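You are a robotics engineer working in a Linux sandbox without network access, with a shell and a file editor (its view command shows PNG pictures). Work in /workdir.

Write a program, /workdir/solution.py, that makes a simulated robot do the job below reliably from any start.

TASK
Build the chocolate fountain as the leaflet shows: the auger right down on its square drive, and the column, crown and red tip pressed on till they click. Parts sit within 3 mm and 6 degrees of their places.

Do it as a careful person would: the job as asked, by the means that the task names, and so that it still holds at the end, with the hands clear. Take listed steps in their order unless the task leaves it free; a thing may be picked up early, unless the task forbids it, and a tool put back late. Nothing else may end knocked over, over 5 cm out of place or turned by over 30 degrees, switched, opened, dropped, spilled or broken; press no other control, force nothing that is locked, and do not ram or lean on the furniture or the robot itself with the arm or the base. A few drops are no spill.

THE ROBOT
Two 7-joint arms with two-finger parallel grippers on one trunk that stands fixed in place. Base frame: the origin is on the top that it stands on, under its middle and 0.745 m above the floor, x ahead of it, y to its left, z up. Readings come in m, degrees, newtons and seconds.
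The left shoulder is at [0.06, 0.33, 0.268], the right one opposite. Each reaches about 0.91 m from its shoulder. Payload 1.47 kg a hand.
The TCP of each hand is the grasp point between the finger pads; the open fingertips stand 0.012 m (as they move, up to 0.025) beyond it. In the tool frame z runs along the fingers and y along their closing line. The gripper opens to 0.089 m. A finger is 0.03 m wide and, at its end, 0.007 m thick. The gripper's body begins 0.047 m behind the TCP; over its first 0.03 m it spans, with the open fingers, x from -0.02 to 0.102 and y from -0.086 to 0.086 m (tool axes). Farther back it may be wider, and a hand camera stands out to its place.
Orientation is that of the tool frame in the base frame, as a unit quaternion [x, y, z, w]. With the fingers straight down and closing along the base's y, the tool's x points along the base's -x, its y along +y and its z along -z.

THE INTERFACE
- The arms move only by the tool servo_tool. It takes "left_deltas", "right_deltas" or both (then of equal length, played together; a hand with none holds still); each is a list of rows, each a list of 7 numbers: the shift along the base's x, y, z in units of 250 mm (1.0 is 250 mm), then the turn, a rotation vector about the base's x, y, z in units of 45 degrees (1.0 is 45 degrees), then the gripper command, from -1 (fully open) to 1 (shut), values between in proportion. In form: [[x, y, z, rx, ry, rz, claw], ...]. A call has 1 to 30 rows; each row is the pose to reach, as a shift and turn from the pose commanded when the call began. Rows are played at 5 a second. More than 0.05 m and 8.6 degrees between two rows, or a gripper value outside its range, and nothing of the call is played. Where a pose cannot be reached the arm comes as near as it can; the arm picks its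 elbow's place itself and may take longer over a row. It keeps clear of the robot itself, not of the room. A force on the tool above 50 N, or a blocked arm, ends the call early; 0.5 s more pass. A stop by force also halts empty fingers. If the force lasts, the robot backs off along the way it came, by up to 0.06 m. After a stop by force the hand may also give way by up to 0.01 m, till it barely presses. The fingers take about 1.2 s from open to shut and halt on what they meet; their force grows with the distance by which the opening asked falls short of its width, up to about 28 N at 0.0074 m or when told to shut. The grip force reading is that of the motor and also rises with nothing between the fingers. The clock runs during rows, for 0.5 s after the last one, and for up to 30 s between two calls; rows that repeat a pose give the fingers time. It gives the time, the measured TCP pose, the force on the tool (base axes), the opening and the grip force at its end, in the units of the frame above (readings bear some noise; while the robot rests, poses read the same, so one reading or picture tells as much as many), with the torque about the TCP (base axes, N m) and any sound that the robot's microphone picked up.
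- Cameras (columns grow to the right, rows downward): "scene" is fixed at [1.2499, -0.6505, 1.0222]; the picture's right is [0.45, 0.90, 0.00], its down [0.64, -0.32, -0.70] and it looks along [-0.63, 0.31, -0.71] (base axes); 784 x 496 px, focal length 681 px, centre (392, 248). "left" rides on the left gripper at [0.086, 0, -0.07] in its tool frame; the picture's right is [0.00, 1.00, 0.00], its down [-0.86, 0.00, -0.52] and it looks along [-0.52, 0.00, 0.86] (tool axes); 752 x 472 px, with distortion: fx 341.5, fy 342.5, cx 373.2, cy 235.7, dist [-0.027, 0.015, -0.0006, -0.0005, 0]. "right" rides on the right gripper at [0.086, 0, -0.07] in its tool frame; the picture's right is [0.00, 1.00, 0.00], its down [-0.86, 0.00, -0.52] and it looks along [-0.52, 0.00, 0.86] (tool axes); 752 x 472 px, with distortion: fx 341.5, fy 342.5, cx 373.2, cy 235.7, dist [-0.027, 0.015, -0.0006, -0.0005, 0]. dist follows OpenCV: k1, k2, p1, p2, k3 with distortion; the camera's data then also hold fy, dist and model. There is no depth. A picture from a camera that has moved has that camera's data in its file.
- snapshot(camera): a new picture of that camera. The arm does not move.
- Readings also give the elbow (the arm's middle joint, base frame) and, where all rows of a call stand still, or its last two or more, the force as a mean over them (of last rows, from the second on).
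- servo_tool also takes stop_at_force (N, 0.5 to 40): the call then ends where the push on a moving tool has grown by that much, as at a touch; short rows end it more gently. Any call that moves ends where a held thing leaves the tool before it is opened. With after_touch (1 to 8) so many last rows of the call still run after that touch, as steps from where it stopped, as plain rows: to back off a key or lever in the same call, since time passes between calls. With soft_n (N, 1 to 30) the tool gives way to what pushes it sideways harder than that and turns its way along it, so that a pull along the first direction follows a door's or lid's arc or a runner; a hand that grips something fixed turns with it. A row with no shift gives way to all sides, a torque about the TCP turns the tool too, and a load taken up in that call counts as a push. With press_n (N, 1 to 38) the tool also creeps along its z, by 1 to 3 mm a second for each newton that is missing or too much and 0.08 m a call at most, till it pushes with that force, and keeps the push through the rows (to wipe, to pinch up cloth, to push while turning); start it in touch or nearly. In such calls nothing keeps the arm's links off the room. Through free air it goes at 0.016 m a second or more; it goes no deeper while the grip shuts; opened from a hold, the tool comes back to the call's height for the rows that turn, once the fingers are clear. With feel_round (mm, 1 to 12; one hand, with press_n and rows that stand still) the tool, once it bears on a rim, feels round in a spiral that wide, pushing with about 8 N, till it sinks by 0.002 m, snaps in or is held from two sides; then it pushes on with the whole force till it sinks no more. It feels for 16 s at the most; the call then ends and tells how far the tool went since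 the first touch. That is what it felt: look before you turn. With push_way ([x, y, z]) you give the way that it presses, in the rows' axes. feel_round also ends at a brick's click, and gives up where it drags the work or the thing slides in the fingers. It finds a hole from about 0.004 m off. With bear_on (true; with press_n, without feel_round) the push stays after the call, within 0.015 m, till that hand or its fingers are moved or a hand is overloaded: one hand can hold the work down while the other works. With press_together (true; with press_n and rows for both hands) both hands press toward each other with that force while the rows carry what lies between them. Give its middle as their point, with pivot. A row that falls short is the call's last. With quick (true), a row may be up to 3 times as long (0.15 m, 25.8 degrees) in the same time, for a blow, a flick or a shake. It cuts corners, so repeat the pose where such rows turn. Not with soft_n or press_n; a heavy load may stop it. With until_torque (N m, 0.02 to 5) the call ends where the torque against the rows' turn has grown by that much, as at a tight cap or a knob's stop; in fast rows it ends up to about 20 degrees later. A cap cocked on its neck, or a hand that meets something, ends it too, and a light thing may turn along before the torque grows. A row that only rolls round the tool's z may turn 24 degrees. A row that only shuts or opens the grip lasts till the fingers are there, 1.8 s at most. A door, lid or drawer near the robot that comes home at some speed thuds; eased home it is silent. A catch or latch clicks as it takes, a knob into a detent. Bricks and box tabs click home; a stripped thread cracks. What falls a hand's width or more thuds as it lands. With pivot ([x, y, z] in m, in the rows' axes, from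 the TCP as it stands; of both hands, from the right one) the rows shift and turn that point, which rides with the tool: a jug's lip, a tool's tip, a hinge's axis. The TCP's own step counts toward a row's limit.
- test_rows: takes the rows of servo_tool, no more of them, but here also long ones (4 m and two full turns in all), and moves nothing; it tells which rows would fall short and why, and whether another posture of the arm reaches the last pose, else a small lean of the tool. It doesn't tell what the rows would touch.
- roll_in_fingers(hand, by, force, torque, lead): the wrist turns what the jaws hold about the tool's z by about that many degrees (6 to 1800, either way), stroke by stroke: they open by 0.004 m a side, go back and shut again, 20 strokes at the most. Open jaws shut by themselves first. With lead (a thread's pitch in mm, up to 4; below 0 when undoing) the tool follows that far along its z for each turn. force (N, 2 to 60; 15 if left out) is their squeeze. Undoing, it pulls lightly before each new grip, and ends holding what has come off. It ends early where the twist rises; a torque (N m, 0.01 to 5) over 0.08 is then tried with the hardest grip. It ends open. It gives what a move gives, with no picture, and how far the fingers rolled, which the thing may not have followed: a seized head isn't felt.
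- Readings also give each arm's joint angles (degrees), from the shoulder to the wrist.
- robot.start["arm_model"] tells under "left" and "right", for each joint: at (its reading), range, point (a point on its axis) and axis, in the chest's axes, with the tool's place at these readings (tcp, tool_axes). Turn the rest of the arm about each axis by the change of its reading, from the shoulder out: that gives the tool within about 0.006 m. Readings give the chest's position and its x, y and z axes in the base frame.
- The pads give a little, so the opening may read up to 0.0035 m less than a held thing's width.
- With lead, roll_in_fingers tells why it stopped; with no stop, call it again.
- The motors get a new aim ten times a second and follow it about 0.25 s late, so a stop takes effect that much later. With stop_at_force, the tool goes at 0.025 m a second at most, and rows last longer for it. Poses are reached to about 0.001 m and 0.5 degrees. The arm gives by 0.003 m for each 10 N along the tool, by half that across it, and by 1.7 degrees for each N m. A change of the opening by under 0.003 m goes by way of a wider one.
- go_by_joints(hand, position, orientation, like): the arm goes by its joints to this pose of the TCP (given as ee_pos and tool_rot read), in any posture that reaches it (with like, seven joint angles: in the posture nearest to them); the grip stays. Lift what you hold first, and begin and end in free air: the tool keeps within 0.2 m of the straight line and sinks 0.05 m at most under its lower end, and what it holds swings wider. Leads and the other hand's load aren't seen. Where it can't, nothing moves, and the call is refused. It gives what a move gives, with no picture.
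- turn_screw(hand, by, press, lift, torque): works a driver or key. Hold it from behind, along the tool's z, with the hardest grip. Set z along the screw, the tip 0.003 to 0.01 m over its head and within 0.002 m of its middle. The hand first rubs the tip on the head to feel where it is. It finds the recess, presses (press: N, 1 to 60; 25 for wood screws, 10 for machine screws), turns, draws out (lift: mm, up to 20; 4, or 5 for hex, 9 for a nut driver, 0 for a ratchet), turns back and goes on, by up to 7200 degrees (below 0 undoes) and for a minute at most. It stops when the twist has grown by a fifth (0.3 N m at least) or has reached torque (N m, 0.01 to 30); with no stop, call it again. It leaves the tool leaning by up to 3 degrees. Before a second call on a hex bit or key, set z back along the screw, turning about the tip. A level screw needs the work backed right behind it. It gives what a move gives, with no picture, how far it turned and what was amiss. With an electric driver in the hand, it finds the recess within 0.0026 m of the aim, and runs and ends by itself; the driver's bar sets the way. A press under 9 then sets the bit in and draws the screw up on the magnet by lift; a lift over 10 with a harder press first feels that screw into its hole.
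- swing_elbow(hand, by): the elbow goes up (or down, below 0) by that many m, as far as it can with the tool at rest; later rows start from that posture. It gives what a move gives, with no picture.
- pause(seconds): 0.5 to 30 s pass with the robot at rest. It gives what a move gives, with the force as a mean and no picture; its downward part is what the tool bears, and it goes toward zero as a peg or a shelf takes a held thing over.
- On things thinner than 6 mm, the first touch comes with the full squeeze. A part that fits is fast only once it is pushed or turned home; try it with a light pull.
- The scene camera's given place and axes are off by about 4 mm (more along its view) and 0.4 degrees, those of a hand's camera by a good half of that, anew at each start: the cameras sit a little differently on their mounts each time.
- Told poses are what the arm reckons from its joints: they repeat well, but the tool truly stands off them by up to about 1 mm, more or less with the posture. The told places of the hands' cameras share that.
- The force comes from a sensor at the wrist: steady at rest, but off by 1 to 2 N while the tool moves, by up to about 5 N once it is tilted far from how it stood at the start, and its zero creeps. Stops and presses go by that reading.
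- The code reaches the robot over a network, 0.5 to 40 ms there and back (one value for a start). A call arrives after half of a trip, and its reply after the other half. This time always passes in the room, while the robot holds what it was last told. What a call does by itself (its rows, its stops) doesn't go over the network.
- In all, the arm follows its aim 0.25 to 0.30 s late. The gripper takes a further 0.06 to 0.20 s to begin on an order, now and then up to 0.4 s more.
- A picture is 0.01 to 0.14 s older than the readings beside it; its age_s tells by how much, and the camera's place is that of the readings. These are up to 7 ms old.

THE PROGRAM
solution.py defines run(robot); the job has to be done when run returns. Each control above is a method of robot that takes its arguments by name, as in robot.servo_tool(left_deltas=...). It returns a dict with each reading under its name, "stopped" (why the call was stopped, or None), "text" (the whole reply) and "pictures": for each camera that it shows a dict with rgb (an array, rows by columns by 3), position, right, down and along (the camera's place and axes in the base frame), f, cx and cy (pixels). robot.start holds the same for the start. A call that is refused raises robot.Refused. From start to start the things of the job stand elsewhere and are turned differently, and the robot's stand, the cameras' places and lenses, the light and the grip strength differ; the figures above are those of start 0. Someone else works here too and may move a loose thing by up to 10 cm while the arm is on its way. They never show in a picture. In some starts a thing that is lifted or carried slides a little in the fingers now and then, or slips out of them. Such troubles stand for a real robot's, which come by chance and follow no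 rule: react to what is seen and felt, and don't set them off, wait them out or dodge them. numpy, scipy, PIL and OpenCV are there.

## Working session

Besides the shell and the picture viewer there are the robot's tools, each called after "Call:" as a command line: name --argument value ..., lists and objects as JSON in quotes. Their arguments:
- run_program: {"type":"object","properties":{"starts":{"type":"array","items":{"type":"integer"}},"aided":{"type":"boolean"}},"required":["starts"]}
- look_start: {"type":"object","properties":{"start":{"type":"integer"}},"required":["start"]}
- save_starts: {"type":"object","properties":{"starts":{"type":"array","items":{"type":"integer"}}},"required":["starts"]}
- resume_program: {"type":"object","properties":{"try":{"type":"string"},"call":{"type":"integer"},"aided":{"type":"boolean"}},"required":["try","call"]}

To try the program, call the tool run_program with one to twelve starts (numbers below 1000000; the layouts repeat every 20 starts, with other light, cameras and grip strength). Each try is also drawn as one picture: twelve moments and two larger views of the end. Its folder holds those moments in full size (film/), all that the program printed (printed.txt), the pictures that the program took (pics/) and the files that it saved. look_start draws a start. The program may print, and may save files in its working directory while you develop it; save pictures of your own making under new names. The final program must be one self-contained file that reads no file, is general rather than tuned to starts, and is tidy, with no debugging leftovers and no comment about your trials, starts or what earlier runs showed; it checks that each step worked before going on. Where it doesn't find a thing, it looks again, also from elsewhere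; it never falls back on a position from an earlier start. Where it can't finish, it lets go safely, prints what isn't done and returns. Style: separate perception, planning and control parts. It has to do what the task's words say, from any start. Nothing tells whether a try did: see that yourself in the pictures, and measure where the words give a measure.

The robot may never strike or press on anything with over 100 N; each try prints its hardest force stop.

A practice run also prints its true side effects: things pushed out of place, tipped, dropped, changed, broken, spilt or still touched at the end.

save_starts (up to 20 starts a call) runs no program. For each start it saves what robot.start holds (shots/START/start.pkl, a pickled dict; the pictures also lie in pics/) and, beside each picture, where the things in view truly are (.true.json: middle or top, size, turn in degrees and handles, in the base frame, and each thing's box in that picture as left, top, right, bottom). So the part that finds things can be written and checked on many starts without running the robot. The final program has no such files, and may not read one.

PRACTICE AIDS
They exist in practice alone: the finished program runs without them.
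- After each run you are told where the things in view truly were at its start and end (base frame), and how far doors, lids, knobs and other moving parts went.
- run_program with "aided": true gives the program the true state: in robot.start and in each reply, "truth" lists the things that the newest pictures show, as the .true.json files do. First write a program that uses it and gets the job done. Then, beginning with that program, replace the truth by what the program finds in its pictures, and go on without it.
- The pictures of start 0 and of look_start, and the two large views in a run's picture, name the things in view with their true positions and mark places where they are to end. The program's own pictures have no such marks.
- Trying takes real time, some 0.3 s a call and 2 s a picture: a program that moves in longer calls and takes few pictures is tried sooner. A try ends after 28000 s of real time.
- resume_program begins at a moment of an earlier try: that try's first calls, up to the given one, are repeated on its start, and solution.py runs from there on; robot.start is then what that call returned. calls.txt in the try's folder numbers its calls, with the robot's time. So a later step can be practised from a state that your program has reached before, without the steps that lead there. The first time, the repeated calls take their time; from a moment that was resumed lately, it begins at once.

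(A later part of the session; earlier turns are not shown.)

```bash
cd /workdir; wc -l src/*; cut -c1-215 runs/011_start40/log.txt | sed -n '1,112p'
```

```text
  177 src/a_head.py
  206 src/b_perception.py
  292 src/b_perception2.py
  440 src/c_planning.py
  407 src/d_control.py
 1522 total
  3.2 #1 park_left_arm [270.8 259.3 420.4] [18.4  0.1  0.2] F [ 0.  -0.3  0. ] w88.9 q    
  9.2 #2 travel<survey [ 570.5 -130.   313.5] [-180.   -12.2    0.1] F [ 0.  -0.2  0. ] w88.9 q [55, 5, -34, 100, -1, 63, 22]   
 10.1 #3 raise_elbow<travel<survey [ 570.5 -130.1  313.4] [-180.   -12.2    0.1] F [ 0.2 -0.2  0.2] w88.9 q [55, 5, -34, 101, -1, 63, 22]   
 10.1 #4 LOOK 1 survey
 13.3 #5 travel<survey [ 687.1 -346.1  298.8] [99.9 -7.6  0. ] F [-0.1 -0.3  0.2] w88.9 q [28, 38, -47, 61, 20, 86, 68]   
 14.6 #6 raise_elbow<travel<survey [ 687.  -345.6  298.7] [100.   -7.7  -0.1] F [-0.2 -0.4  0.2] w88.9 q [14, 32, -20, 62, 3, 84, 76]   
 14.6 #7 LOOK 2 survey
 17.1 #8 travel<survey [ 499.8 -324.2  297.3] [90.  21.9 -0.3] F [-0.4  0.2 -1.3] w88.9 q [11, -6, -21, 113, 20, 76, 75]   
 17.9 #9 raise_elbow<travel<survey [ 499.8 -324.1  297.3] [90.1 21.9 -0.1] F [-0.5  0.2 -0.8] w88.9 q [11, -6, -21, 113, 20, 76, 75]   
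 17.9 #10 LOOK 3 survey
 20.4 #11 travel<survey [ 289.6 -278.8  329.7] [70.  -0.1 -0.1] F [-0.1 -0.2 -0.1] w88.9 q [5, -48, 4, 138, 3, 89, 118]   
 20.4 #12 LOOK 4 survey
 22.9 #13 travel<survey [352.3 -77.4 297.9] [100.1 -27.6   0.1] F [-0.3 -0.2  0.5] w88.9 q [11, -4, 39, 110, -17, 92, 133]   
 23.8 #14 raise_elbow<travel<survey [352.3 -77.8 298. ] [100.  -27.6   0.2] F [ 0.3 -0.4  0.7] w88.9 q [11, -4, 39, 110, -17, 92, 133]   
 23.8 #15 LOOK 5 survey
 23.8 #15 SURVEY mount [ 2.2  2.8 -2.3] [-0.8 -0.4 -0.5] done 0
 23.8 #15     base@[ 488.6 -255.3   10. ] t0.0 s0.78
 23.8 #15     spacer@[197.8 -93.9  10. ] t0.0 s0.81
 23.8 #15     crown@[ 643.  -304.9   10. ] t0.0 s0.82
 23.8 #15     spacer@[ 765.9 -155.5   10. ] t0.0 s0.80
 23.8 #15     spacer@[ 174.8 -175.2    8.6] t25.7 s0.77
 23.8 #15     medium tier@[603.4 -88.8  10. ] t0.0 s0.68
 23.8 #15     red tip@[ 661.  -248.1   10. ] t0.0 s0.67
 23.8 #15     large tier@[ 378.4 -100.6   10. ] t0.0 s0.67
 23.8 #15     column@[ 260.8 -316.7   10. ] t0.0 s0.56
 23.8 #15     small tier@[ 179.7 -291.    10. ] t0.0 s0.63
 23.8 #15     auger@[717.4 -79.1   9.8] t1.6 s0.24
 23.8 #15     peg@[ 288.7 -305.7   10. ] t0.0 s0.56
 23.8 #15     cup@[718.3 -84.7  10. ] t0.0 s0.57
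 44.7 #16 travel<hover<take [ 262.1 -316.6  235.4] [-179.9   10.    -0.2] F [-0.4 -0.3 -0.2] w50.0 q [30, -51, -20, 152, -12, 87, 19]   
 45.7 #17 raise_elbow<travel<hover [ 262.  -316.8  235.2] [-180.    10.    -0.2] F [-0.6 -0.1  0.2] w50.0 q [23, -49, -15, 152, -9, 86, 15]   
 45.7 #17 HOVER take k 0 merit 1.73 slack 17.2
 45.7 #18 LOOK 6 sight<take
 45.7 #18    locate sight<take column@[ 261.4 -317.6    9.6] t0.2 s0.68 err[-0.7 -1.8 -0.4] tt0 moved [ 0.5 -1.1 -0.4] 0.2deg
 46.8 #19 move<take [ 263.1 -317.7  235. ] [179.9   9.6   0.1] F [-0.5 -0.3 -0.3] w50.0 q    
 50.0 #20 feel<take [ 263.  -317.5  174.9] [-180.    10.2   -0.2] F [-0.7 -0.5 -0.3] w50.0 q    
 50.0 #21 LOOK 7 sight<take
 50.0 #21    locate sight<take column@[ 260.8 -317.7   10.3] t0.2 s0.64 err[-1.1 -2.   0.3] tt0 moved [-0.4 -0.1  0.3] 0.2deg
 51.5 #22 set_opening<take [ 263.  -317.5  175. ] [-180.    10.2   -0.2] F [-0.5 -0.4  0.1] w29.9 q    
 52.9 #23 move<come_out<take [ 262.5 -317.6  234.4] [-180.    10.2   -0.2] F [-0.5 -0.3 -1.3] w29.9 q   foot[ 260.4 -316.9   69.4]  
 57.3 #24 travel<hover<put_on [ 487.7 -257.4  273.2] [59.9 10.2  0.5] F [-0.5  0.  -1.3] w29.9 q [3, -12, 2, 124, 10, 63, 121]  foot[ 487.6 -254.9  108.2]  
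 57.3 #24 HOVER put_on k 0 merit 2.00 slack 22.0
 57.3 #25 LOOK 8 line_up<put_on
 57.3 #25    locate find_in_hand<line_up<put_on column@[ 487.8 -254.8  108.1] t0.2 s0.56 err[-1.   1.2 -0.9] tt0 moved [-0.1  0.5 -0.1] 0.3deg
 57.3 #25    locate find_fountain<find_fountain<line_up base@[ 488.4 -255.1    9.2] t0.0 s0.70 err[-1.6 -0.1 -0.8] tt0 moved [-0.2  0.2 -0.8] 0.0deg
 57.3 #25    fountain base@[ 488.4 -255.1    9.2] t0.0 s0.70 err[-1.6 -0.1 -0.8] tt0 [0.7]
 58.5 #26 move<line_up<put_on [ 487.8 -257.4  272.6] [60.  10.1  0. ] F [-0.2 -0.1 -0.9] w29.9 q   foot[ 488.8 -255.8  107.5]  
 61.7 #27 feel<lower<put_on [ 487.9 -257.2  239.2] [60.  10.1  0.1] F [-0.1 -0.3 -1. ] w29.9 q   foot[ 488.7 -255.3   74.1]  
 65.0 #28 feel<press_home<put_on [ 488.2 -255.6  228.2] [60.1 10.3 -0. ] F [ 1.7  1.  -0.6] w29.9 q   foot[ 489.6 -253.4   63.1] stopped in row 14 (right hand): the force on the tool changed by as mu HEARD snap
 66.0 #29 move<ease_off<press_home [ 488.3 -255.7  228.3] [60.1 10.3 -0. ] F [ 0.3  2.2 -0.4] w29.9 q   foot[ 489.7 -253.5   63.2]  
 67.0 #30 move<ease_off<press_home [ 488.3 -255.7  228.3] [60.1 10.3 -0. ] F [ 0.5  2.1 -0.3] w29.9 q   foot[ 489.7 -253.5   63.2]  
 67.9 #31 move<ease_off<press_home [ 488.2 -255.7  228.3] [60.1 10.3 -0. ] F [ 1.   2.2 -1.9] w29.9 q   foot[ 489.6 -253.5   63.2]  
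 68.9 #32 move<ease_off<put_on [ 488.4 -255.7  228.3] [60.1 10.2  0. ] F [-1.6  1.8 -1.9] w29.9 q   foot[ 489.6 -253.7   63.2]  
 69.9 #33 move<ease_off<put_on [ 488.3 -255.6  228.3] [60.1 10.1  0. ] F [-0.7  0.5 -0.4] w29.9 q   foot[ 489.3 -254.    63.2]  
 71.0 #34 set_opening<let_go<put_on [ 488.3 -255.6  228.2] [60.1 10.1  0. ] F [-0.4 -0.4 -0.7] w42.1 q    
 71.0 #35 LOOK 9 finish_step<put_on
 71.0 #35    locate finish_step<put_on column@[ 488.5 -254.5   62.6] t0.6 s0.63 err[-1.2  1.2 -1.4] tt0 moved [ 0.4  1.3 -1.4] 0.6deg
 72.6 #36 move<come_out<finish_step [ 488.6 -255.9  273. ] [60.1 10.2  0. ] F [ 0.  -0.5 -0.4] w42.1 q    
 79.8 #37 travel<hover<take [ 664.3 -120.1  259.1] [-78.8  24.7   1. ] F [-0.2 -0.4  0.5] w38.2 q [20, 42, 14, 54, -33, 92, -68]   
 82.1 #38 travel<hover<take [715.6 -81.9 247.5] [-15.6  28.8   1. ] F [ 0.2  0.1 -0.1] w38.2 q [6, 31, 25, 81, -40, 52, -118]   
 83.2 #39 raise_elbow<travel<hover [715.5 -82.1 247.5] [-15.6  28.8   1. ] F [ 0.4 -0.3  0. ] w38.2 q [17, 29, 10, 82, -30, 49, -123]   
 83.2 #39 HOVER take k 0 merit 1.76 slack 15.2
 83.2 #40 LOOK 10 sight<take
 83.2 #40    locate sight<take auger@[717.  -76.5   9.8] t2.6 s0.33 err[-2.   4.6 -0.3] tt0 moved [-0.8  0.7  0. ] 1.3deg
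 84.4 #41 move<take [713.2 -83.1 248.1] [-16.3  28.4   2.6] F [ 0.2  0.1 -0.1] w38.2 q    
 87.6 #42 feel<take [713.9 -82.3 187.7] [-16.4  28.8   2.7] F [0.1 0.2 0. ] w38.2 q    
 87.6 #43 LOOK 11 sight<take
 87.6 #43    locate sight<take auger@[716.4 -76.2   9.9] t2.7 s0.27 err[-2.   4.9 -0.2] tt0 moved [0.1 0.3 0. ] 0.4deg
 89.1 #44 set_opening<take [713.9 -82.8 188.1] [-16.3  28.8   2.4] F [-0.2 -0.9  0.7] w11.9 q    
 90.5 #45 move<come_out<take [713.3 -82.7 247.2] [-16.4  28.8   2.7] F [ 0.   0.2 -0.3] w11.5 q   foot[715.8 -75.8  69. ]  
 97.1 #46 travel<hover<put_on [ 397.6 -183.1  418.9] [168.8  30.1   0.9] F [-1.5 -0.2 -0.8] w11.5 q [24, 4, -11, 79, 14, 123, 29]  foot[ 392.6 -184.5  240.6]  
100.3 #47 travel<hover<put_on [ 486.6 -260.1  417.6] [73.7 30.4  0.3] F [-0.4 -0.2 -1.4] w11.5 q [16, -16, -18, 108, 24, 80, 101]  foot[ 487.3 -254.6  239.3]  
100.3 #47 HOVER put_on k 0 merit 2.00 slack 3.2
100.3 #48 LOOK 12 line_up<put_on
100.3 #48    locate find_in_hand<line_up<put_on auger@[ 488.7 -250.7  237.1] t1.2 s0.39 err[-1.   1.5  0. ] tt1 moved [ 0.2  2.1 -2.3] 1.4deg
100.3 #48    locate find_fountain<find_fountain<line_up column@[ 487.8 -257.5   63.9] t0.0 s0.46 err[-2.2 -2.5 -0.1] tt0 moved [-0.6 -2.4 -0.1] 0.0deg
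100.3 #48    fountain base@[ 487.9 -256.5   10. ] t0.0 s0.65 err[-2.1 -1.5  0. ] tt0 [0.65, 0.41]
101.5 #49 move<line_up<put_on [ 487.5 -262.6  420.9] [73.9 29.3  0.3] F [-0.8  0.2 -1.4] w11.5 q   foot[ 488.8 -256.3  240.2]  
104.3 #50 feel<lower<put_on [ 487.9 -262.3  395.8] [73.9 29.3  0.3] F [-0.7  0.1 -1.2] w11.5 q   foot[ 489.2 -256.   215.1]  
110.6 #51 feel<lower<put_on [ 487.1 -261.9  258. ] [74.  29.2  0.3] F [-0.5  3.6 -0.2] w11.5 q   foot[ 488.2 -255.8   77.3]  
111.5 #52 move<lower<put_on [ 487.  -261.4  258. ] [73.9 29.1  0.1] F [ 0.   2.1 -2.4] w11.5 q   foot[ 488.4 -255.9   77.3]  
112.5 #53 move<ease_off<put_on [ 487.5 -261.   258.2] [73.8 29.   0.2] F [-0.8  1.7 -1.2] w11.5 q   foot[ 488.6 -255.7   77.5]  
113.7 #54 set_opening<let_go<put_on [ 487.5 -261.   258.2] [73.8 29.   0.2] F [-0.2  0.3 -1.1] w24.5 q    
116.2 #55 move<come_out<finish_step [ 487.7 -261.6  418.5] [73.8 29.   0.2] F [-0.5  0.2 -1.1] w24.5 q    
119.3 #56 travel<hover<feel_top [ 487.9 -256.5  296. ] [59.9  0.1 -0.1] F [ 0.  -0.6 -0.2] w0.0 q [15, -8, -5, 115, 0, 73, 130]   
119.3 #56 HOVER feel_top<seat_auger<finish_step k 0 merit 2.00 slack 21.2
120.1 #57 set_opening<feel_top<seat_auger [ 487.8 -256.5  295.9] [59.9  0.1 -0.1] F [-0.1  0.   0. ] w0.0 q    
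123.9 #58 feel<feel_top<seat_auger [ 488.2 -256.4  265.6] [59.9  0.1 -0.1] F [-0.5 -0.3  0.4] w0.0 q   stopped in row 16 (right hand): the force on the tool changed by as mu 
125.1 #59 move<come_out<seat_auger [ 487.9 -256.5  296.6] [59.9  0.2 -0.1] F [-0.2 -0.3 -0.2] w0.0 q    
132.0 #60 travel<hover<take [202.6 -88.3 101.1] [-134.6   41.8   -0.1] F [-1.  -0.8 -0.1] w61.9 q [50, 10, 3, 129, 5, 81, 6]   
132.0 #60 HOVER take k 0 merit 1.94 slack 10.1
132.0 #61 LOOK 13 sight<take
132.0 #61    locate sight<take spacer@[199.1 -95.8   9.7] t0.6 s0.74 err[ 0.2 -2.8 -0.3] tt0 moved [ 1.4 -1.9 -0.3] 0.6deg
133.1 #62 move<take [204.7 -91.4 101.3] [-135.1   42.3   -0.1] F [-1.1 -0.7 -0.5] w61.9 q    
136.3 #63 feel<take [204.4 -90.9  42.1] [-134.6   41.9   -0.1] F [-0.9 -0.7 -0.1] w61.9 q    
136.3 #64 LOOK 14 sight<take
136.3 #64    locate sight<take spacer@[199.8 -95.3  10.4] t0.3 s0.72 err[ 0.8 -2.3  0.4] tt0 moved [0.6 0.5 0.4] 0.3deg
138.3 #65 set_opening<take [204.3 -90.8  42.4] [-134.8   41.9   -0.1] F [-1.  -0.5 -0.1] w41.0 q    
139.7 #66 move<come_out<take [204.4 -90.6 101.1] [-134.8   41.9    0.1] F [-0.9 -0.6 -0.2] w41.0 q   foot[199.9 -95.1  68.7]  
145.1 #67 travel<hover<put_on [ 485.8 -263.8  288. ] [74.4 41.7  0.3] F [-0.9  0.6 -1.7] w41.0 q [17, -16, -25, 130, 39, 63, 80]  foot[ 487.3 -257.8  255.6]  
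145.9 #68 raise_elbow<travel<hover [ 485.7 -263.6  288.2] [74.4 41.7  0.3] F [-0.9  0.3 -1.7] w41.0 q [17, -16, -25, 130, 39, 63, 80]  foot[ 487.2 -257.6  255.8]  
145.9 #68 HOVER put_on k 0 merit 2.00 slack 4.2
145.9 #69 LOOK 15 line_up<put_on
145.9 #69    locate find_in_hand<line_up<put_on spacer@[ 486.5 -257.   256.4] t0.6 s0.73 err[-1.4  1.  -0.6] tt1 moved [-0.7  0.6  0.6] 0.4deg
145.9 #69    locate find_fountain<find_fountain<line_up column@[ 488.2 -254.6   63.5] t0.0 s0.50 err[-1.8  0.4 -0.5] tt0 moved [ 0.3  1.9 -0.5] 0.0deg
145.9 #69    fountain base@[ 488.  -255.6    9.5] t0.0 s0.69 err[-2.  -0.6 -0.5] tt0 [0.69, 0.5]
147.1 #70 move<line_up<put_on [ 486.6 -261.1  287. ] [75.  41.9 -0.6] F [-0.6  0.3 -1.7] w41.0 q   foot[ 487.8 -254.4  255.2]  
150.5 #71 feel<lower<put_on [ 487.2 -260.9  248.1] [75.  41.9 -0.6] F [-0.6  0.2 -1.7] w41.0 q   foot[ 488.4 -254.2  216.3]  
156.4 #72 feel<lower<put_on [ 487.  -260.8  119.5] [75.  41.9 -0.6] F [-0.7  1.  -2. ] w41.0 q   foot[ 488.2 -254.1   87.7]  
158.2 #73 feel<put_on [ 487.2 -261.   115.6] [75.  42.  -0.7] F [-0.9  0.5 -0.9] w41.0 q   foot[ 488.4 -254.3   83.9] stopped in row 6 (right hand): the force on the tool changed by as muc 
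159.4 #74 set_opening<let_go<put_on [ 487.2 -261.   115.5] [75.  42.  -0.7] F [-0.6  0.6 -1.5] w54.0 q    
159.4 #75 LOOK 16 finish_step<put_on
```

```bash
cd /workdir && cat > dev/lg.py <<'E'
import sys,re
f=open(f'/workdir/runs/{sys.argv[1]}/log.txt').read().splitlines(); a,b=float(sys.argv[2]),float(sys.argv[3]); pat=sys.argv[4] if len(sys.argv)>4 else '.'
for l in f:
    try: t=float(l.split()[0])
    except: print(l); continue
    if a<=t<=b and re.search(pat,l):
        l=re.sub(r'stopped in row (\d+) \(right hand\): (the )?',r'STOP\1 ',l).replace('force on the tool changed by as mu','F').replace(' q   ',' ').replace('find_fountain<find_fountain<line_up','ref').replace('find_in_hand<','inhand<')
        print(re.sub(r'\[ +','[',re.sub(r' +',' ',l)).strip()[:200])
E
python3 dev/lg.py 011_start40 365 440; python3 dev/lg.py 011_start40 160 365 'inhand|fountain|finish_step<put_on .*@|HEARD|lower'
```

```text
366.2 #182 feel<press_home<put_on [490.2 -255.8 246.2] [59.7 0.7 0.3] F [-0.1 -0.3 0.4] w55.4 foot[490.1 -254.3 217.9] STOP10 F HEARD snap
367.4 #183 set_opening<let_go<put_on [489.4 -256.8 246.1] [59.6 0.7 0.3] F [-0.3 -0.3 0. ] w68.8
367.4 #184 LOOK 42 finish_step<put_on
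367.4 #184 locate finish_step<put_on crown@[489.2 -254.2 217.5] t0.2 s0.70 err[-0.8 0.8 -0.5] tt0 moved [-0.1 0.7 -0.5] 0.2deg
368.8 #185 move<come_out<finish_step [489.1 -256.4 283.9] [59.6 0.7 0.3] F [0.1 -0.4 -0.4] w68.8
372.3 #186 travel<hover<take [661.3 -248.1 100.2] [75.3 -0. 0.2] F [-0.3 -0.5 -0.5] w37.4 q [16, 34, -11, 91, 7, 55, 107]
372.3 #186 HOVER take k 0 merit 1.88 slack 9.1
372.3 #187 LOOK 43 sight<take
372.3 #187 locate sight<take red tip@[661. -246.6 9.6] t1.9 s0.72 err[-2. 1.1 -0.4] tt0 moved [-0. 1.2 -0.4] 1.9deg
373.4 #188 move<take [661.6 -246.8 100.4] [74.8 -0. 0. ] F [-0.2 -0.2 -0.6] w37.4
376.6 #189 feel<take [660.6 -246.6 39.4] [75.3 -0. 0.2] F [-0.2 -0.2 -0.3] w37.4
376.6 #190 LOOK 44 sight<take
376.6 #190 locate sight<take red tip@[661.1 -246.8 8.5] t0.6 s0.50 err[-1.9 1.1 -1.5] tt0 moved [0.1 0. -1.5] 0.6deg
378.1 #191 set_opening<take [660.8 -246.6 39.7] [75.3 -0. 0. ] F [0. 0.1 -0.2] w18.0
379.7 #192 move<come_out<take [660.3 -247.1 100.3] [75.3 -0. 0. ] F [0. 0. -0.5] w18.0 foot[660.2 -247.3 70.6]
381.6 #193 travel<hover<set_down [655.6 -250.1 79.5] [74.8 -0. 0. ] F [0. -0.3 -0.6] w18.0 q [17, 35, -11, 94, 8, 51, 107] foot[655.5 -250.3 49.8]
381.6 #193 HOVER set_down k 0 merit 3.66 slack 6.2
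381.6 #194 LOOK 45 set_down
381.6 #194 locate inhand<set_down red tip@[655.6 -246.6 45.4] t1.3 s0.61 err[-0.2 4.3 -4.6] tt1 moved [0.2 3.6 -4.4] 1.3deg
382.8 #195 move<set_down [654.6 -252.5 84. ] [75.3 -0.6 -1. ] F [0.4 0. -0.4] w18.0 foot[655.1 -249.5 49.8]
386.4 #196 feel<set_down [654.2 -253. 39.6] [74.8 -0.9 -1.5] F [0.1 -0.2 -0.3] w18.0 foot[655. -250.2 5.4] STOP13 F
387.3 #197 set_opening<let_go<set_down [654.2 -253. 39.5] [74.7 -0.9 -1.5] F [-0.2 -0.1 -0.4] w29.9
388.7 #198 move<come_out<set_down [653.8 -253. 80.1] [74.8 -0.9 -1.5] F [-0.4 -0.2 -0.2] w29.9
390.9 #199 travel<hover<take [654.7 -250.1 99.9] [89.7 0.2 -0.1] F [-0.3 0. -0.6] w38.2 q [15, 32, -9, 93, 6, 53, 93]
390.9 #199 HOVER take k 0 merit 1.83 slack 6.6
390.9 #200 LOOK 46 sight<take
390.9 #200 locate sight<take red tip@[653.4 -253.5 9.5] t1.4 s0.65 err[-2.5 1.3 -0.5] tt0 moved [-1.5 -3.7 -0.5] 1.4deg
392.0 #201 move<take [653.9 -253.8 99.7] [90.2 0.2 -0.1] F [-0.4 0.1 -0.5] w38.2
395.1 #202 feel<take [653.9 -253.7 40. ] [90.1 -0.1 0.2] F [-0.1 0.1 -0.1] w38.2
395.1 #203 LOOK 47 sight<take
395.1 #203 locate sight<take red tip@[653.9 -252.5 7.9] t1.5 s0.58 err[-2.3 2.3 -2.1] tt0 moved [0.2 1. -2.1] 1.5deg
396.2 #204 feel<take [653.8 -252.2 40.1] [90.2 -0.1 0.2] F [-0.1 -0.3 -0.2] w38.2
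397.6 #205 set_opening<take [653.8 -252.2 40.1] [90.2 -0.1 0.2] F [-0.2 -0.1 -0.3] w18.0
399.0 #206 move<come_out<take [653.6 -252.6 100.2] [90.2 -0.2 0. ] F [-0.3 0. -0.7] w18.0 foot[653.6 -253.1 70.1]
402.1 #207 travel<hover<put_on [489. -254.9 285.6] [60.1 0.1 -0.3] F [-0.2 -0.4 -0.4] w18.0 q [21, -8, -11, 116, -1, 71, 131] foot[488.9 -255.3 255.5]
402.1 #207 HOVER put_on k 0 merit 2.00 slack 0.4
402.1 #208 LOOK 48 line_up<put_on
402.1 #208 locate inhand<line_up<put_on red tip@[489.6 -252.5 251.4] t1.1 s0.55 err[0.7 4.3 -3.6] tt1 moved [0.8 2.6 -4.1] 1.3deg
402.1 #208 locate ref crown@[489.5 -253.9 216.9] t0.0 s0.81 err[-0.5 1.1 -1.1] tt0 moved [0.1 0.9 -1.1] 0.0deg
402.1 #208 fountain base@[489.4 -254.8 10.6] t0.0 s0.69 err[-0.6 0.2 0.6] tt0 [0.69, 0.18, 0.0, 0.83, 0.0, 0.73, 0.0, 0.61, 0.79]
402.1 #208 locate line_up<put_on auger@[489.6 -254.7 64.1] t0.6 s0.61 err[-1.2 0.5 0.1] tt0 moved [-0.6 0.3 0.1] 0.6deg
403.4 #209 move<line_up<put_on [487.6 -255.4 290.4] [60. -0.9 -0.8] F [-0.2 -0.2 -0.2] w18.0 foot[488.2 -253.7 256.2]
405.7 #210 feel<lower<put_on [488.2 -255.1 271.9] [60. -0.7 -0.9] F [-0.3 -0.2 2.9] w18.0 foot[488.9 -253.3 237.7]
406.6 #211 move<put_on [487.3 -255.5 288.7] [60. -0.9 -0.8] F [-0.1 0.1 -0.6] w18.0 foot[487.9 -253.8 254.5]
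406.6 #212 LOOK 49 line_up<put_on
406.6 #212 locate inhand<line_up<put_on red tip@[488.2 -253.7 254.1] t0.2 s0.54 err[0.2 3.3 -3.9] tt1 moved [0.2 0. -0.4] 0.3deg
406.6 #212 locate ref crown@[489.3 -254.1 216.9] t0.0 s0.81 err[-0.7 0.9 -1.1] tt0 moved [-0.1 0.7 -1.1] 0.0deg
406.6 #212 fountain base@[489.2 -255. 10.6] t0.0 s0.67 err[-0.8 -0. 0.6] tt0 [0.67, 0.11, 0.0, 0.83, 0.0, 0.74, 0.0, 0.6, 0.76]
406.6 #212 locate line_up<put_on auger@[489.4 -254.9 64.2] t0.5 s0.58 err[-1.4 0.3 0.1] tt0 moved [-0.6 0.3 0.1] 0.5deg
408.0 #213 move<line_up<put_on [486.8 -256.3 285.3] [60. -0.9 -0.8] F [-0.1 0.1 -0.2] w18.0 foot[487.7 -254.5 250.7]
410.0 #214 feel<lower<put_on [487.3 -256.2 272. ] [60. -0.8 -0.9] F [0. -0.4 2.1] w18.0 foot[488.2 -254.4 237.4]
412.7 #215 feel<press_home<put_on [488.1 -256.4 267.3] [60. -0.4 -1.4] F [-0.4 0. -0.3] w17.6 foot[489.4 -254.5 232.7] STOP11 F
415.5 #216 feel<press_home<put_on [487.9 -256. 265. ] [59.9 -0.6 -1.3] F [-0.3 -0.1 0.5] w17.6 foot[489.1 -254.3 230.4] STOP11 F
416.7 #217 set_opening<let_go<put_on [486.5 -256. 264.7] [60. -0.6 -1.2] F [-0.1 -0.4 -0.1] w30.2
416.7 #218 LOOK 50 finish_step<put_on
416.7 #218 locate finish_step<put_on red tip@[489.1 -253.1 234.4] t0.2 s0.38 err[1.1 4.9 -2.6] tt21 moved [-0.2 1.9 2.4] 0.2deg
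418.1 #219 move<come_out<finish_step [486.4 -255.9 286.4] [60. -0.5 -1.3] F [-0.1 0. -0.5] w30.2
420.3 #220 travel<hover<feel_top [490. -255.4 306. ] [60. -0.1 0.3] F [-0.1 -0.2 -0.7] w0.0 q [20, -8, -10, 112, -1, 75, 131]
420.3 #220 HOVER feel_top<press_from_above<finish_step k 0 merit 2.00 slack 21.2
421.1 #221 set_opening<feel_top<press_from_above [489.9 -255.4 305.9] [60. -0.1 0.3] F [0.2 0.1 -0.5] w0.0
424.2 #222 feel<feel_top<press_from_above [490.3 -254.8 280.7] [60. -0.3 -0.1] F [-0.3 -0.3 0.2] w0.0 STOP13 F
426.4 #223 feel<press_home<press_from_above [490.7 -254.7 280.4] [60. -0.2 -0.3] F [-0.4 0.1 0.7] w0.0 STOP8 Fc
429.0 #224 feel<press_home<press_from_above [490.9 -254.8 280.3] [60. 0.1 -0.2] F [0. -0.1 1.5] w0.0 STOP9 Fc
430.0 #225 move<ease_off<press_home [489.4 -255. 280.5] [59.9 0. -0.2] F [0.1 -0.2 0.4] w0.0
431.2 #226 move<come_out<press_from_above [489.5 -255. 306.5] [59.9 0.1 -0.2] F [-0.5 -0.4 -0.8] w0.0
434.9 #227 travel<withdraw [330. -360.2 380.1] [100. -0.1 0.1] F [-0.2 -0.1 -0.8] w88.9 q [21, -41, -16, 124, -11, 95, 87]
179.4 #85 locate ref column@[488.4 -254.4 63.8] t0.0 s0.55 err[-1.5 0.6 -0.2] tt0 moved [0.5 1.3 -0.2] 0.0deg
179.4 #85 fountain base@[488.1 -254.9 8.9] t0.0 s0.72 err[-1.9 0.1 -1.1] tt0 [0.72, 0.5, 0.0]
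184.0 #87 feel<lower<put_on [485.1 -261. 259.2] [59.8 42.1 0.3] F [-0.3 0.5 -2.2] w40.3 foot[487.9 -254.9 215.7]
189.1 #88 feel<lower<put_on [485.5 -261.2 149.9] [59.8 42.1 0.3] F [-0.2 0.6 -2.2] w40.3 foot[488.3 -255.1 106.4]
192.1 #91 locate finish_step<put_on large tier@[488.5 -255.2 102. ] t0.3 s0.49 err[-1.4 0.9 -0. ] tt0 moved [0.4 -0.2 -0. ] 0.3deg
220.5 #104 locate ref column@[488.2 -254.8 63.5] t0.0 s0.43 err[-1.9 0.2 -0.5] tt0 moved [0. 0.1 -0.5] 0.0deg
220.5 #104 fountain base@[487.9 -255.3 8.6] t0.0 s0.76 err[-2.1 -0.3 -1.4] tt0 [0.76, 0.41, 0.0, 0.63]
225.2 #106 feel<lower<put_on [484.8 -260.8 249.9] [61. 42.6 -1.4] F [0.6 1.3 -2. ] w42.1 foot[488.2 -254.3 218.1] STOP14 F
226.3 #108 locate ref column@[488.5 -254.1 63.3] t0.0 s0.46 err[-1.4 0.9 -0.7] tt0 moved [0.7 1.2 -0.7] 0.0deg
226.3 #108 fountain base@[488.2 -254.9 9.1] t0.0 s0.78 err[-1.8 0.1 -0.9] tt0 [0.78, 0.42, 0.0, 0.62]
230.1 #110 feel<lower<put_on [485.3 -260.9 247.8] [60.9 43.1 -1.3] F [-0.2 0.5 -1.5] w42.1 foot[488.6 -254.3 216.2]
234.2 #111 feel<lower<put_on [485.5 -260.8 163.3] [61. 43.2 -1.4] F [-0.3 0.8 -1.5] w42.1 foot[488.9 -254.2 131.7]
237.2 #114 locate finish_step<put_on spacer@[488.9 -254.1 128.1] t0.1 s0.71 err[-1.1 1.9 0.1] tt0 moved [0.7 0.9 0.1] 0.1deg
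268.1 #126 locate ref column@[488.4 -254.5 63.4] t0.0 s0.61 err[-1.6 0.5 -0.6] tt0 moved [0.2 0.4 -0.6] 0.0deg
268.1 #126 fountain base@[488.2 -255. 9. ] t0.0 s0.78 err[-1.8 0. -1. ] tt0 [0.78, 0.58, 0.0, 0.55, 0.54]
272.8 #128 feel<lower<put_on [486.3 -259.8 259.4] [59.7 42.5 0.4] F [-0.8 0.9 -1.9] w41.0 foot[488.7 -254.6 215.7]
276.2 #129 feel<lower<put_on [486.3 -260.2 194.1] [59.7 42.5 0.4] F [-0.8 0.8 -2. ] w41.0 foot[488.7 -255. 150.4]
279.2 #132 locate finish_step<put_on medium tier@[488.9 -254.8 146. ] t0.3 s0.50 err[-1.1 1.2 0. ] tt0 moved [0.7 0.2 0. ] 0.3deg
296.5 #142 locate ref medium tier@[488.7 -255.7 145.8] t0.0 s0.57 err[-1.3 0.3 -0.2] tt0 moved [0.5 -0.7 -0.2] 0.0deg
296.5 #142 fountain base@[488.6 -255.3 9.5] t0.0 s0.56 err[-1.4 -0.3 -0.5] tt0 [0.56, 0.45, 0.0, 0.0, 0.0, 0.56]
301.2 #144 feel<lower<put_on [485.4 -261.7 250.4] [59.7 42.1 0.4] F [-0.1 1.1 -1.8] w40.3 foot[488.8 -254.4 217.8] STOP14 F
302.4 #145 move<put_on [484.9 -263. 273.3] [59.7 42.2 0.3] F [-0.4 0. -1.8] w40.3 foot[488.4 -255.7 240.7] HEARD pop
302.4 #146 locate ref medium tier@[488.5 -255.3 145.9] t0.0 s0.54 err[-1.5 0.7 -0.1] tt0 moved [-0.2 0. -0.1] 0.0deg
302.4 #146 fountain base@[488.5 -255. 9.5] t0.0 s0.59 err[-1.5 -0. -0.5] tt0 [0.59, 0.4, 0.0, 0.0, 0.0, 0.53]
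306.2 #148 feel<lower<put_on [485.2 -261.8 248.8] [60.2 42.1 -0.5] F [-0.3 0.6 -1.4] w40.3 foot[488.8 -254.7 216.2]
308.6 #149 feel<lower<put_on [485.4 -261.8 208.1] [60.2 42.1 -0.5] F [-0.4 0.7 -1.6] w40.3 foot[489. -254.7 175.5]
311.7 #152 locate finish_step<put_on spacer@[489.3 -254. 171.7] t0.1 s0.67 err[-0.7 2. -0.3] tt0 moved [0.7 1. -0.3] 0.1deg
332.4 #162 locate ref spacer@[489.2 -254.5 170.5] t0.0 s0.65 err[-0.8 1.5 -1.5] tt0 moved [0.6 0.5 -1.5] 0.0deg
332.4 #162 fountain base@[489. -254.5 8.8] t0.0 s0.56 err[-1. 0.5 -1.2] tt0 [0.56, 0.52, 0.0, 0.0, 0.0, 0.66, 0.65]
337.0 #164 feel<lower<put_on [486. -260.8 258.3] [60.8 43.2 -1.1] F [-0.6 0.3 -2.3] w40.7 foot[489.6 -254.2 215.8]
338.6 #165 feel<lower<put_on [486. -260.7 236.4] [60.8 43.2 -1.1] F [-0.4 0.3 -2.4] w40.7 foot[489.6 -254.1 193.9]
341.8 #168 locate finish_step<put_on small tier@[489.7 -254.3 190.1] t0.1 s0.51 err[-1.3 0.7 0.1] tt0 moved [0.7 0.2 0.1] 0.1deg
359.6 #179 locate ref small tier@[490.2 -253.9 189.1] t0.0 s0.63 err[-0.8 1.1 -0.9] tt0 moved [1.2 0.6 -0.9] 0.0deg
359.6 #179 fountain base@[489.3 -254.9 10.6] t0.0 s0.67 err[-0.7 0.1 0.6] tt0 [0.67, 0.65, 0.0, 0.81, 0.0, 0.74, 0.0, 0.56]
363.6 #181 feel<lower<put_on [490. -256.2 250.9] [59.6 0.4 0.4] F [-0.1 -0.3 -0.7] w55.4 foot[489.8 -254.8 222.6]
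```

```bash
cd /workdir && wc -l src/* && ls runs && cat build.sh && cat dev/hooks.py && cat dev/lg.py
```

```text
  177 src/a_head.py
  206 src/b_perception.py
  292 src/b_perception2.py
  440 src/c_planning.py
  407 src/d_control.py
 1522 total
002_start1
003_start0
004_start0
005_start7
006_start7
007_start7
008_start7
009_start1
009_start10
009_start14
009_start2
010_start20
010_start23
010_start24
010_start25
010_start26
010_start28
010_start29
010_start31
010_start32
010_start37
010_start38
010_start39
011_start40
011_start43
011_start47
011_start48
#!/bin/bash
cd /workdir; cat src/*.py > solution.py
if [ "$1" != final ]; then cat dev/hooks.py >> solution.py; fi
python3 -m py_compile solution.py && (python3 -m pyflakes solution.py 2>/dev/null | head); wc -l solution.py


# ---------------------------------------------------------------- dev hooks (not in the final file)
import time as _time, pickle as _pickle, traceback as _tb, sys as _sys
np.set_printoptions(precision=1, suppress=True, linewidth=250)
_L = open('log.txt', 'w'); _S = dict(t=0, n=0, calls=0, truth=None, w0=_time.time(), job=None)
_NM = {'white auger': AUGER, 'brown spacer': SPACER, 'large fountain tier': LARGE_TIER, 'medium fountain tier': MEDIUM_TIER, 'small fountain tier': SMALL_TIER,
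       'fountain column': COLUMN, 'copper crown': CROWN, 'red auger tip': TIP, 'chocolate fountain base': BASE}
def _log(*a):
    print('%5.1f #%d' % (_S['t'], _S['calls']), *a, file=_L, flush=True)
def _th(t):
    if t is None: return 'None'
    s = '%s@%s t%.1f s%.2f' % (t.shape.name, t.foot * 1e3, t.tilt, t.support)
    tr = [x for x in (_S['truth'] or []) if _NM.get(x['name']) is t.shape]
    if tr:
        x = min(tr, key=lambda x: length(t.middle - x['centre'])); s += ' err%s tt%d' % ((t.middle - x['centre']) * 1e3, x['tilt'])
    return s
def _caller(k=2):
    f = _sys._getframe(k); out = []
    while f and len(out) < 3:
        if not f.f_code.co_name.startswith(('_', '<')) and f.f_code.co_name not in ('play', 'act', 'build', 'run'): out.append(f.f_code.co_name)
        f = f.f_back
    return '<'.join(out)
_note = Arm.note
def _n(self, r):
    _note(self, r)
    if r is self.robot.start: return
    _S['t'] = r['time_s']; _S['calls'] += 1; j = _S['job']
    h = ' foot%s' % (j.held.outward(self.pose).foot * 1e3) if j and j.held else ''
    _log(_caller(), self.pose.at * 1e3, attitude_angles(self.pose.axes), 'F', self.force, 'w%.1f' % (self.opening * 1e3), 'q', self.joints.astype(int).tolist() if 'travel' in _caller() else '', h,
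         (r['stopped'] or '')[:70], ('HEARD ' + str(r['heard'])) if r.get('heard') else '')
Arm.note = _n
def _look(self):
    r = self.robot.snapshot(camera='right'); _S['calls'] += 1; _S['truth'] = r.get('truth'); _S['n'] += 1; p = r['pictures']['right']
    _pickle.dump(dict(pic={k: v for k, v in p.items() if k != 'rgb'}, at=self.arm.pose.at, axes=self.arm.pose.axes, w=float(self.arm.opening), mount=self.mount.error, truth=r.get('truth'),
                      jpg=cv2.imencode('.png', p['rgb'])[1], who=_caller(),
                      held=self.held and (self.held.shape.name, self.held.foot, self.held.axis), done=self.world.done,
                      things=[(t.shape.name, t.foot, t.axis) for t in self.world.things]), open('v%03d.pkl' % _S['n'], 'wb'))
    _log('LOOK', _S['n'], _caller())
    return View(p, self.arm.pose, float(self.arm.opening), self.mount)
Job.look = _look
_locate = locate
def locate(belief, views, *a, **k):
    r = _locate(belief, views, *a, **k)
    if len(views) == 1: _log('   locate', _caller(), _th(r), 'moved', (r.middle - belief.thing.middle) * 1e3, '%.1fdeg' % angle_between(r.axis, belief.thing.axis))
    return r
_ff = find_fountain
def find_fountain(*a):
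    r = _ff(*a); _log('   fountain', _th(r[0][0]), [round(float(t.support), 2) for t in r[0]]); return r
_sv = Job.survey
def _survey(self):
    _sv(self); _log('SURVEY mount', self.mount.error[:3] * 1e3, np.degrees(self.mount.error[3:]) * 10, 'done', self.world.done)
    _S['truth'] = None
    for t in [self.world.base, *self.world.loose, *self.world.fixed]: _log('   ', _th(t))
Job.survey = _survey
_hv = Job.hover
def _hover(self, ways):
    w = _hv(self, ways); _log('HOVER', _caller(), 'k', [x is w for x in ways].index(True), 'merit %.2f slack %.1f' % (w.merit, w.slack * 1e3)); return w
Job.hover = _hover
_si = Setback.__init__
def _sinit(self, *a): _si(self, *a); _log('SETBACK', *a)
Setback.__init__ = _sinit
_ji = Job.__init__
def _jinit(self, robot): _S['job'] = self; _ji(self, robot)
Job.__init__ = _jinit
_run = run
def run(robot):
    try: _run(robot)
    except Exception: _log(_tb.format_exc()); print(_tb.format_exc()[-700:])
    print('t', _S['t'], 'wall %d' % (_time.time() - _S['w0']), 'looks', _S['n'])
import sys,re
f=open(f'/workdir/runs/{sys.argv[1]}/log.txt').read().splitlines(); a,b=float(sys.argv[2]),float(sys.argv[3]); pat=sys.argv[4] if len(sys.argv)>4 else '.'
for l in f:
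    try: t=float(l.split()[0])
    except: print(l); continue
    if a<=t<=b and re.search(pat,l):
        l=re.sub(r'stopped in row (\d+) \(right hand\): (the )?',r'STOP\1 ',l).replace('force on the tool changed by as mu','F').replace(' q   ',' ').replace('find_fountain<find_fountain<line_up','ref').replace('find_in_hand<','inhand<')
        print(re.sub(r'\[ +','[',re.sub(r' +',' ',l)).strip()[:200])
```

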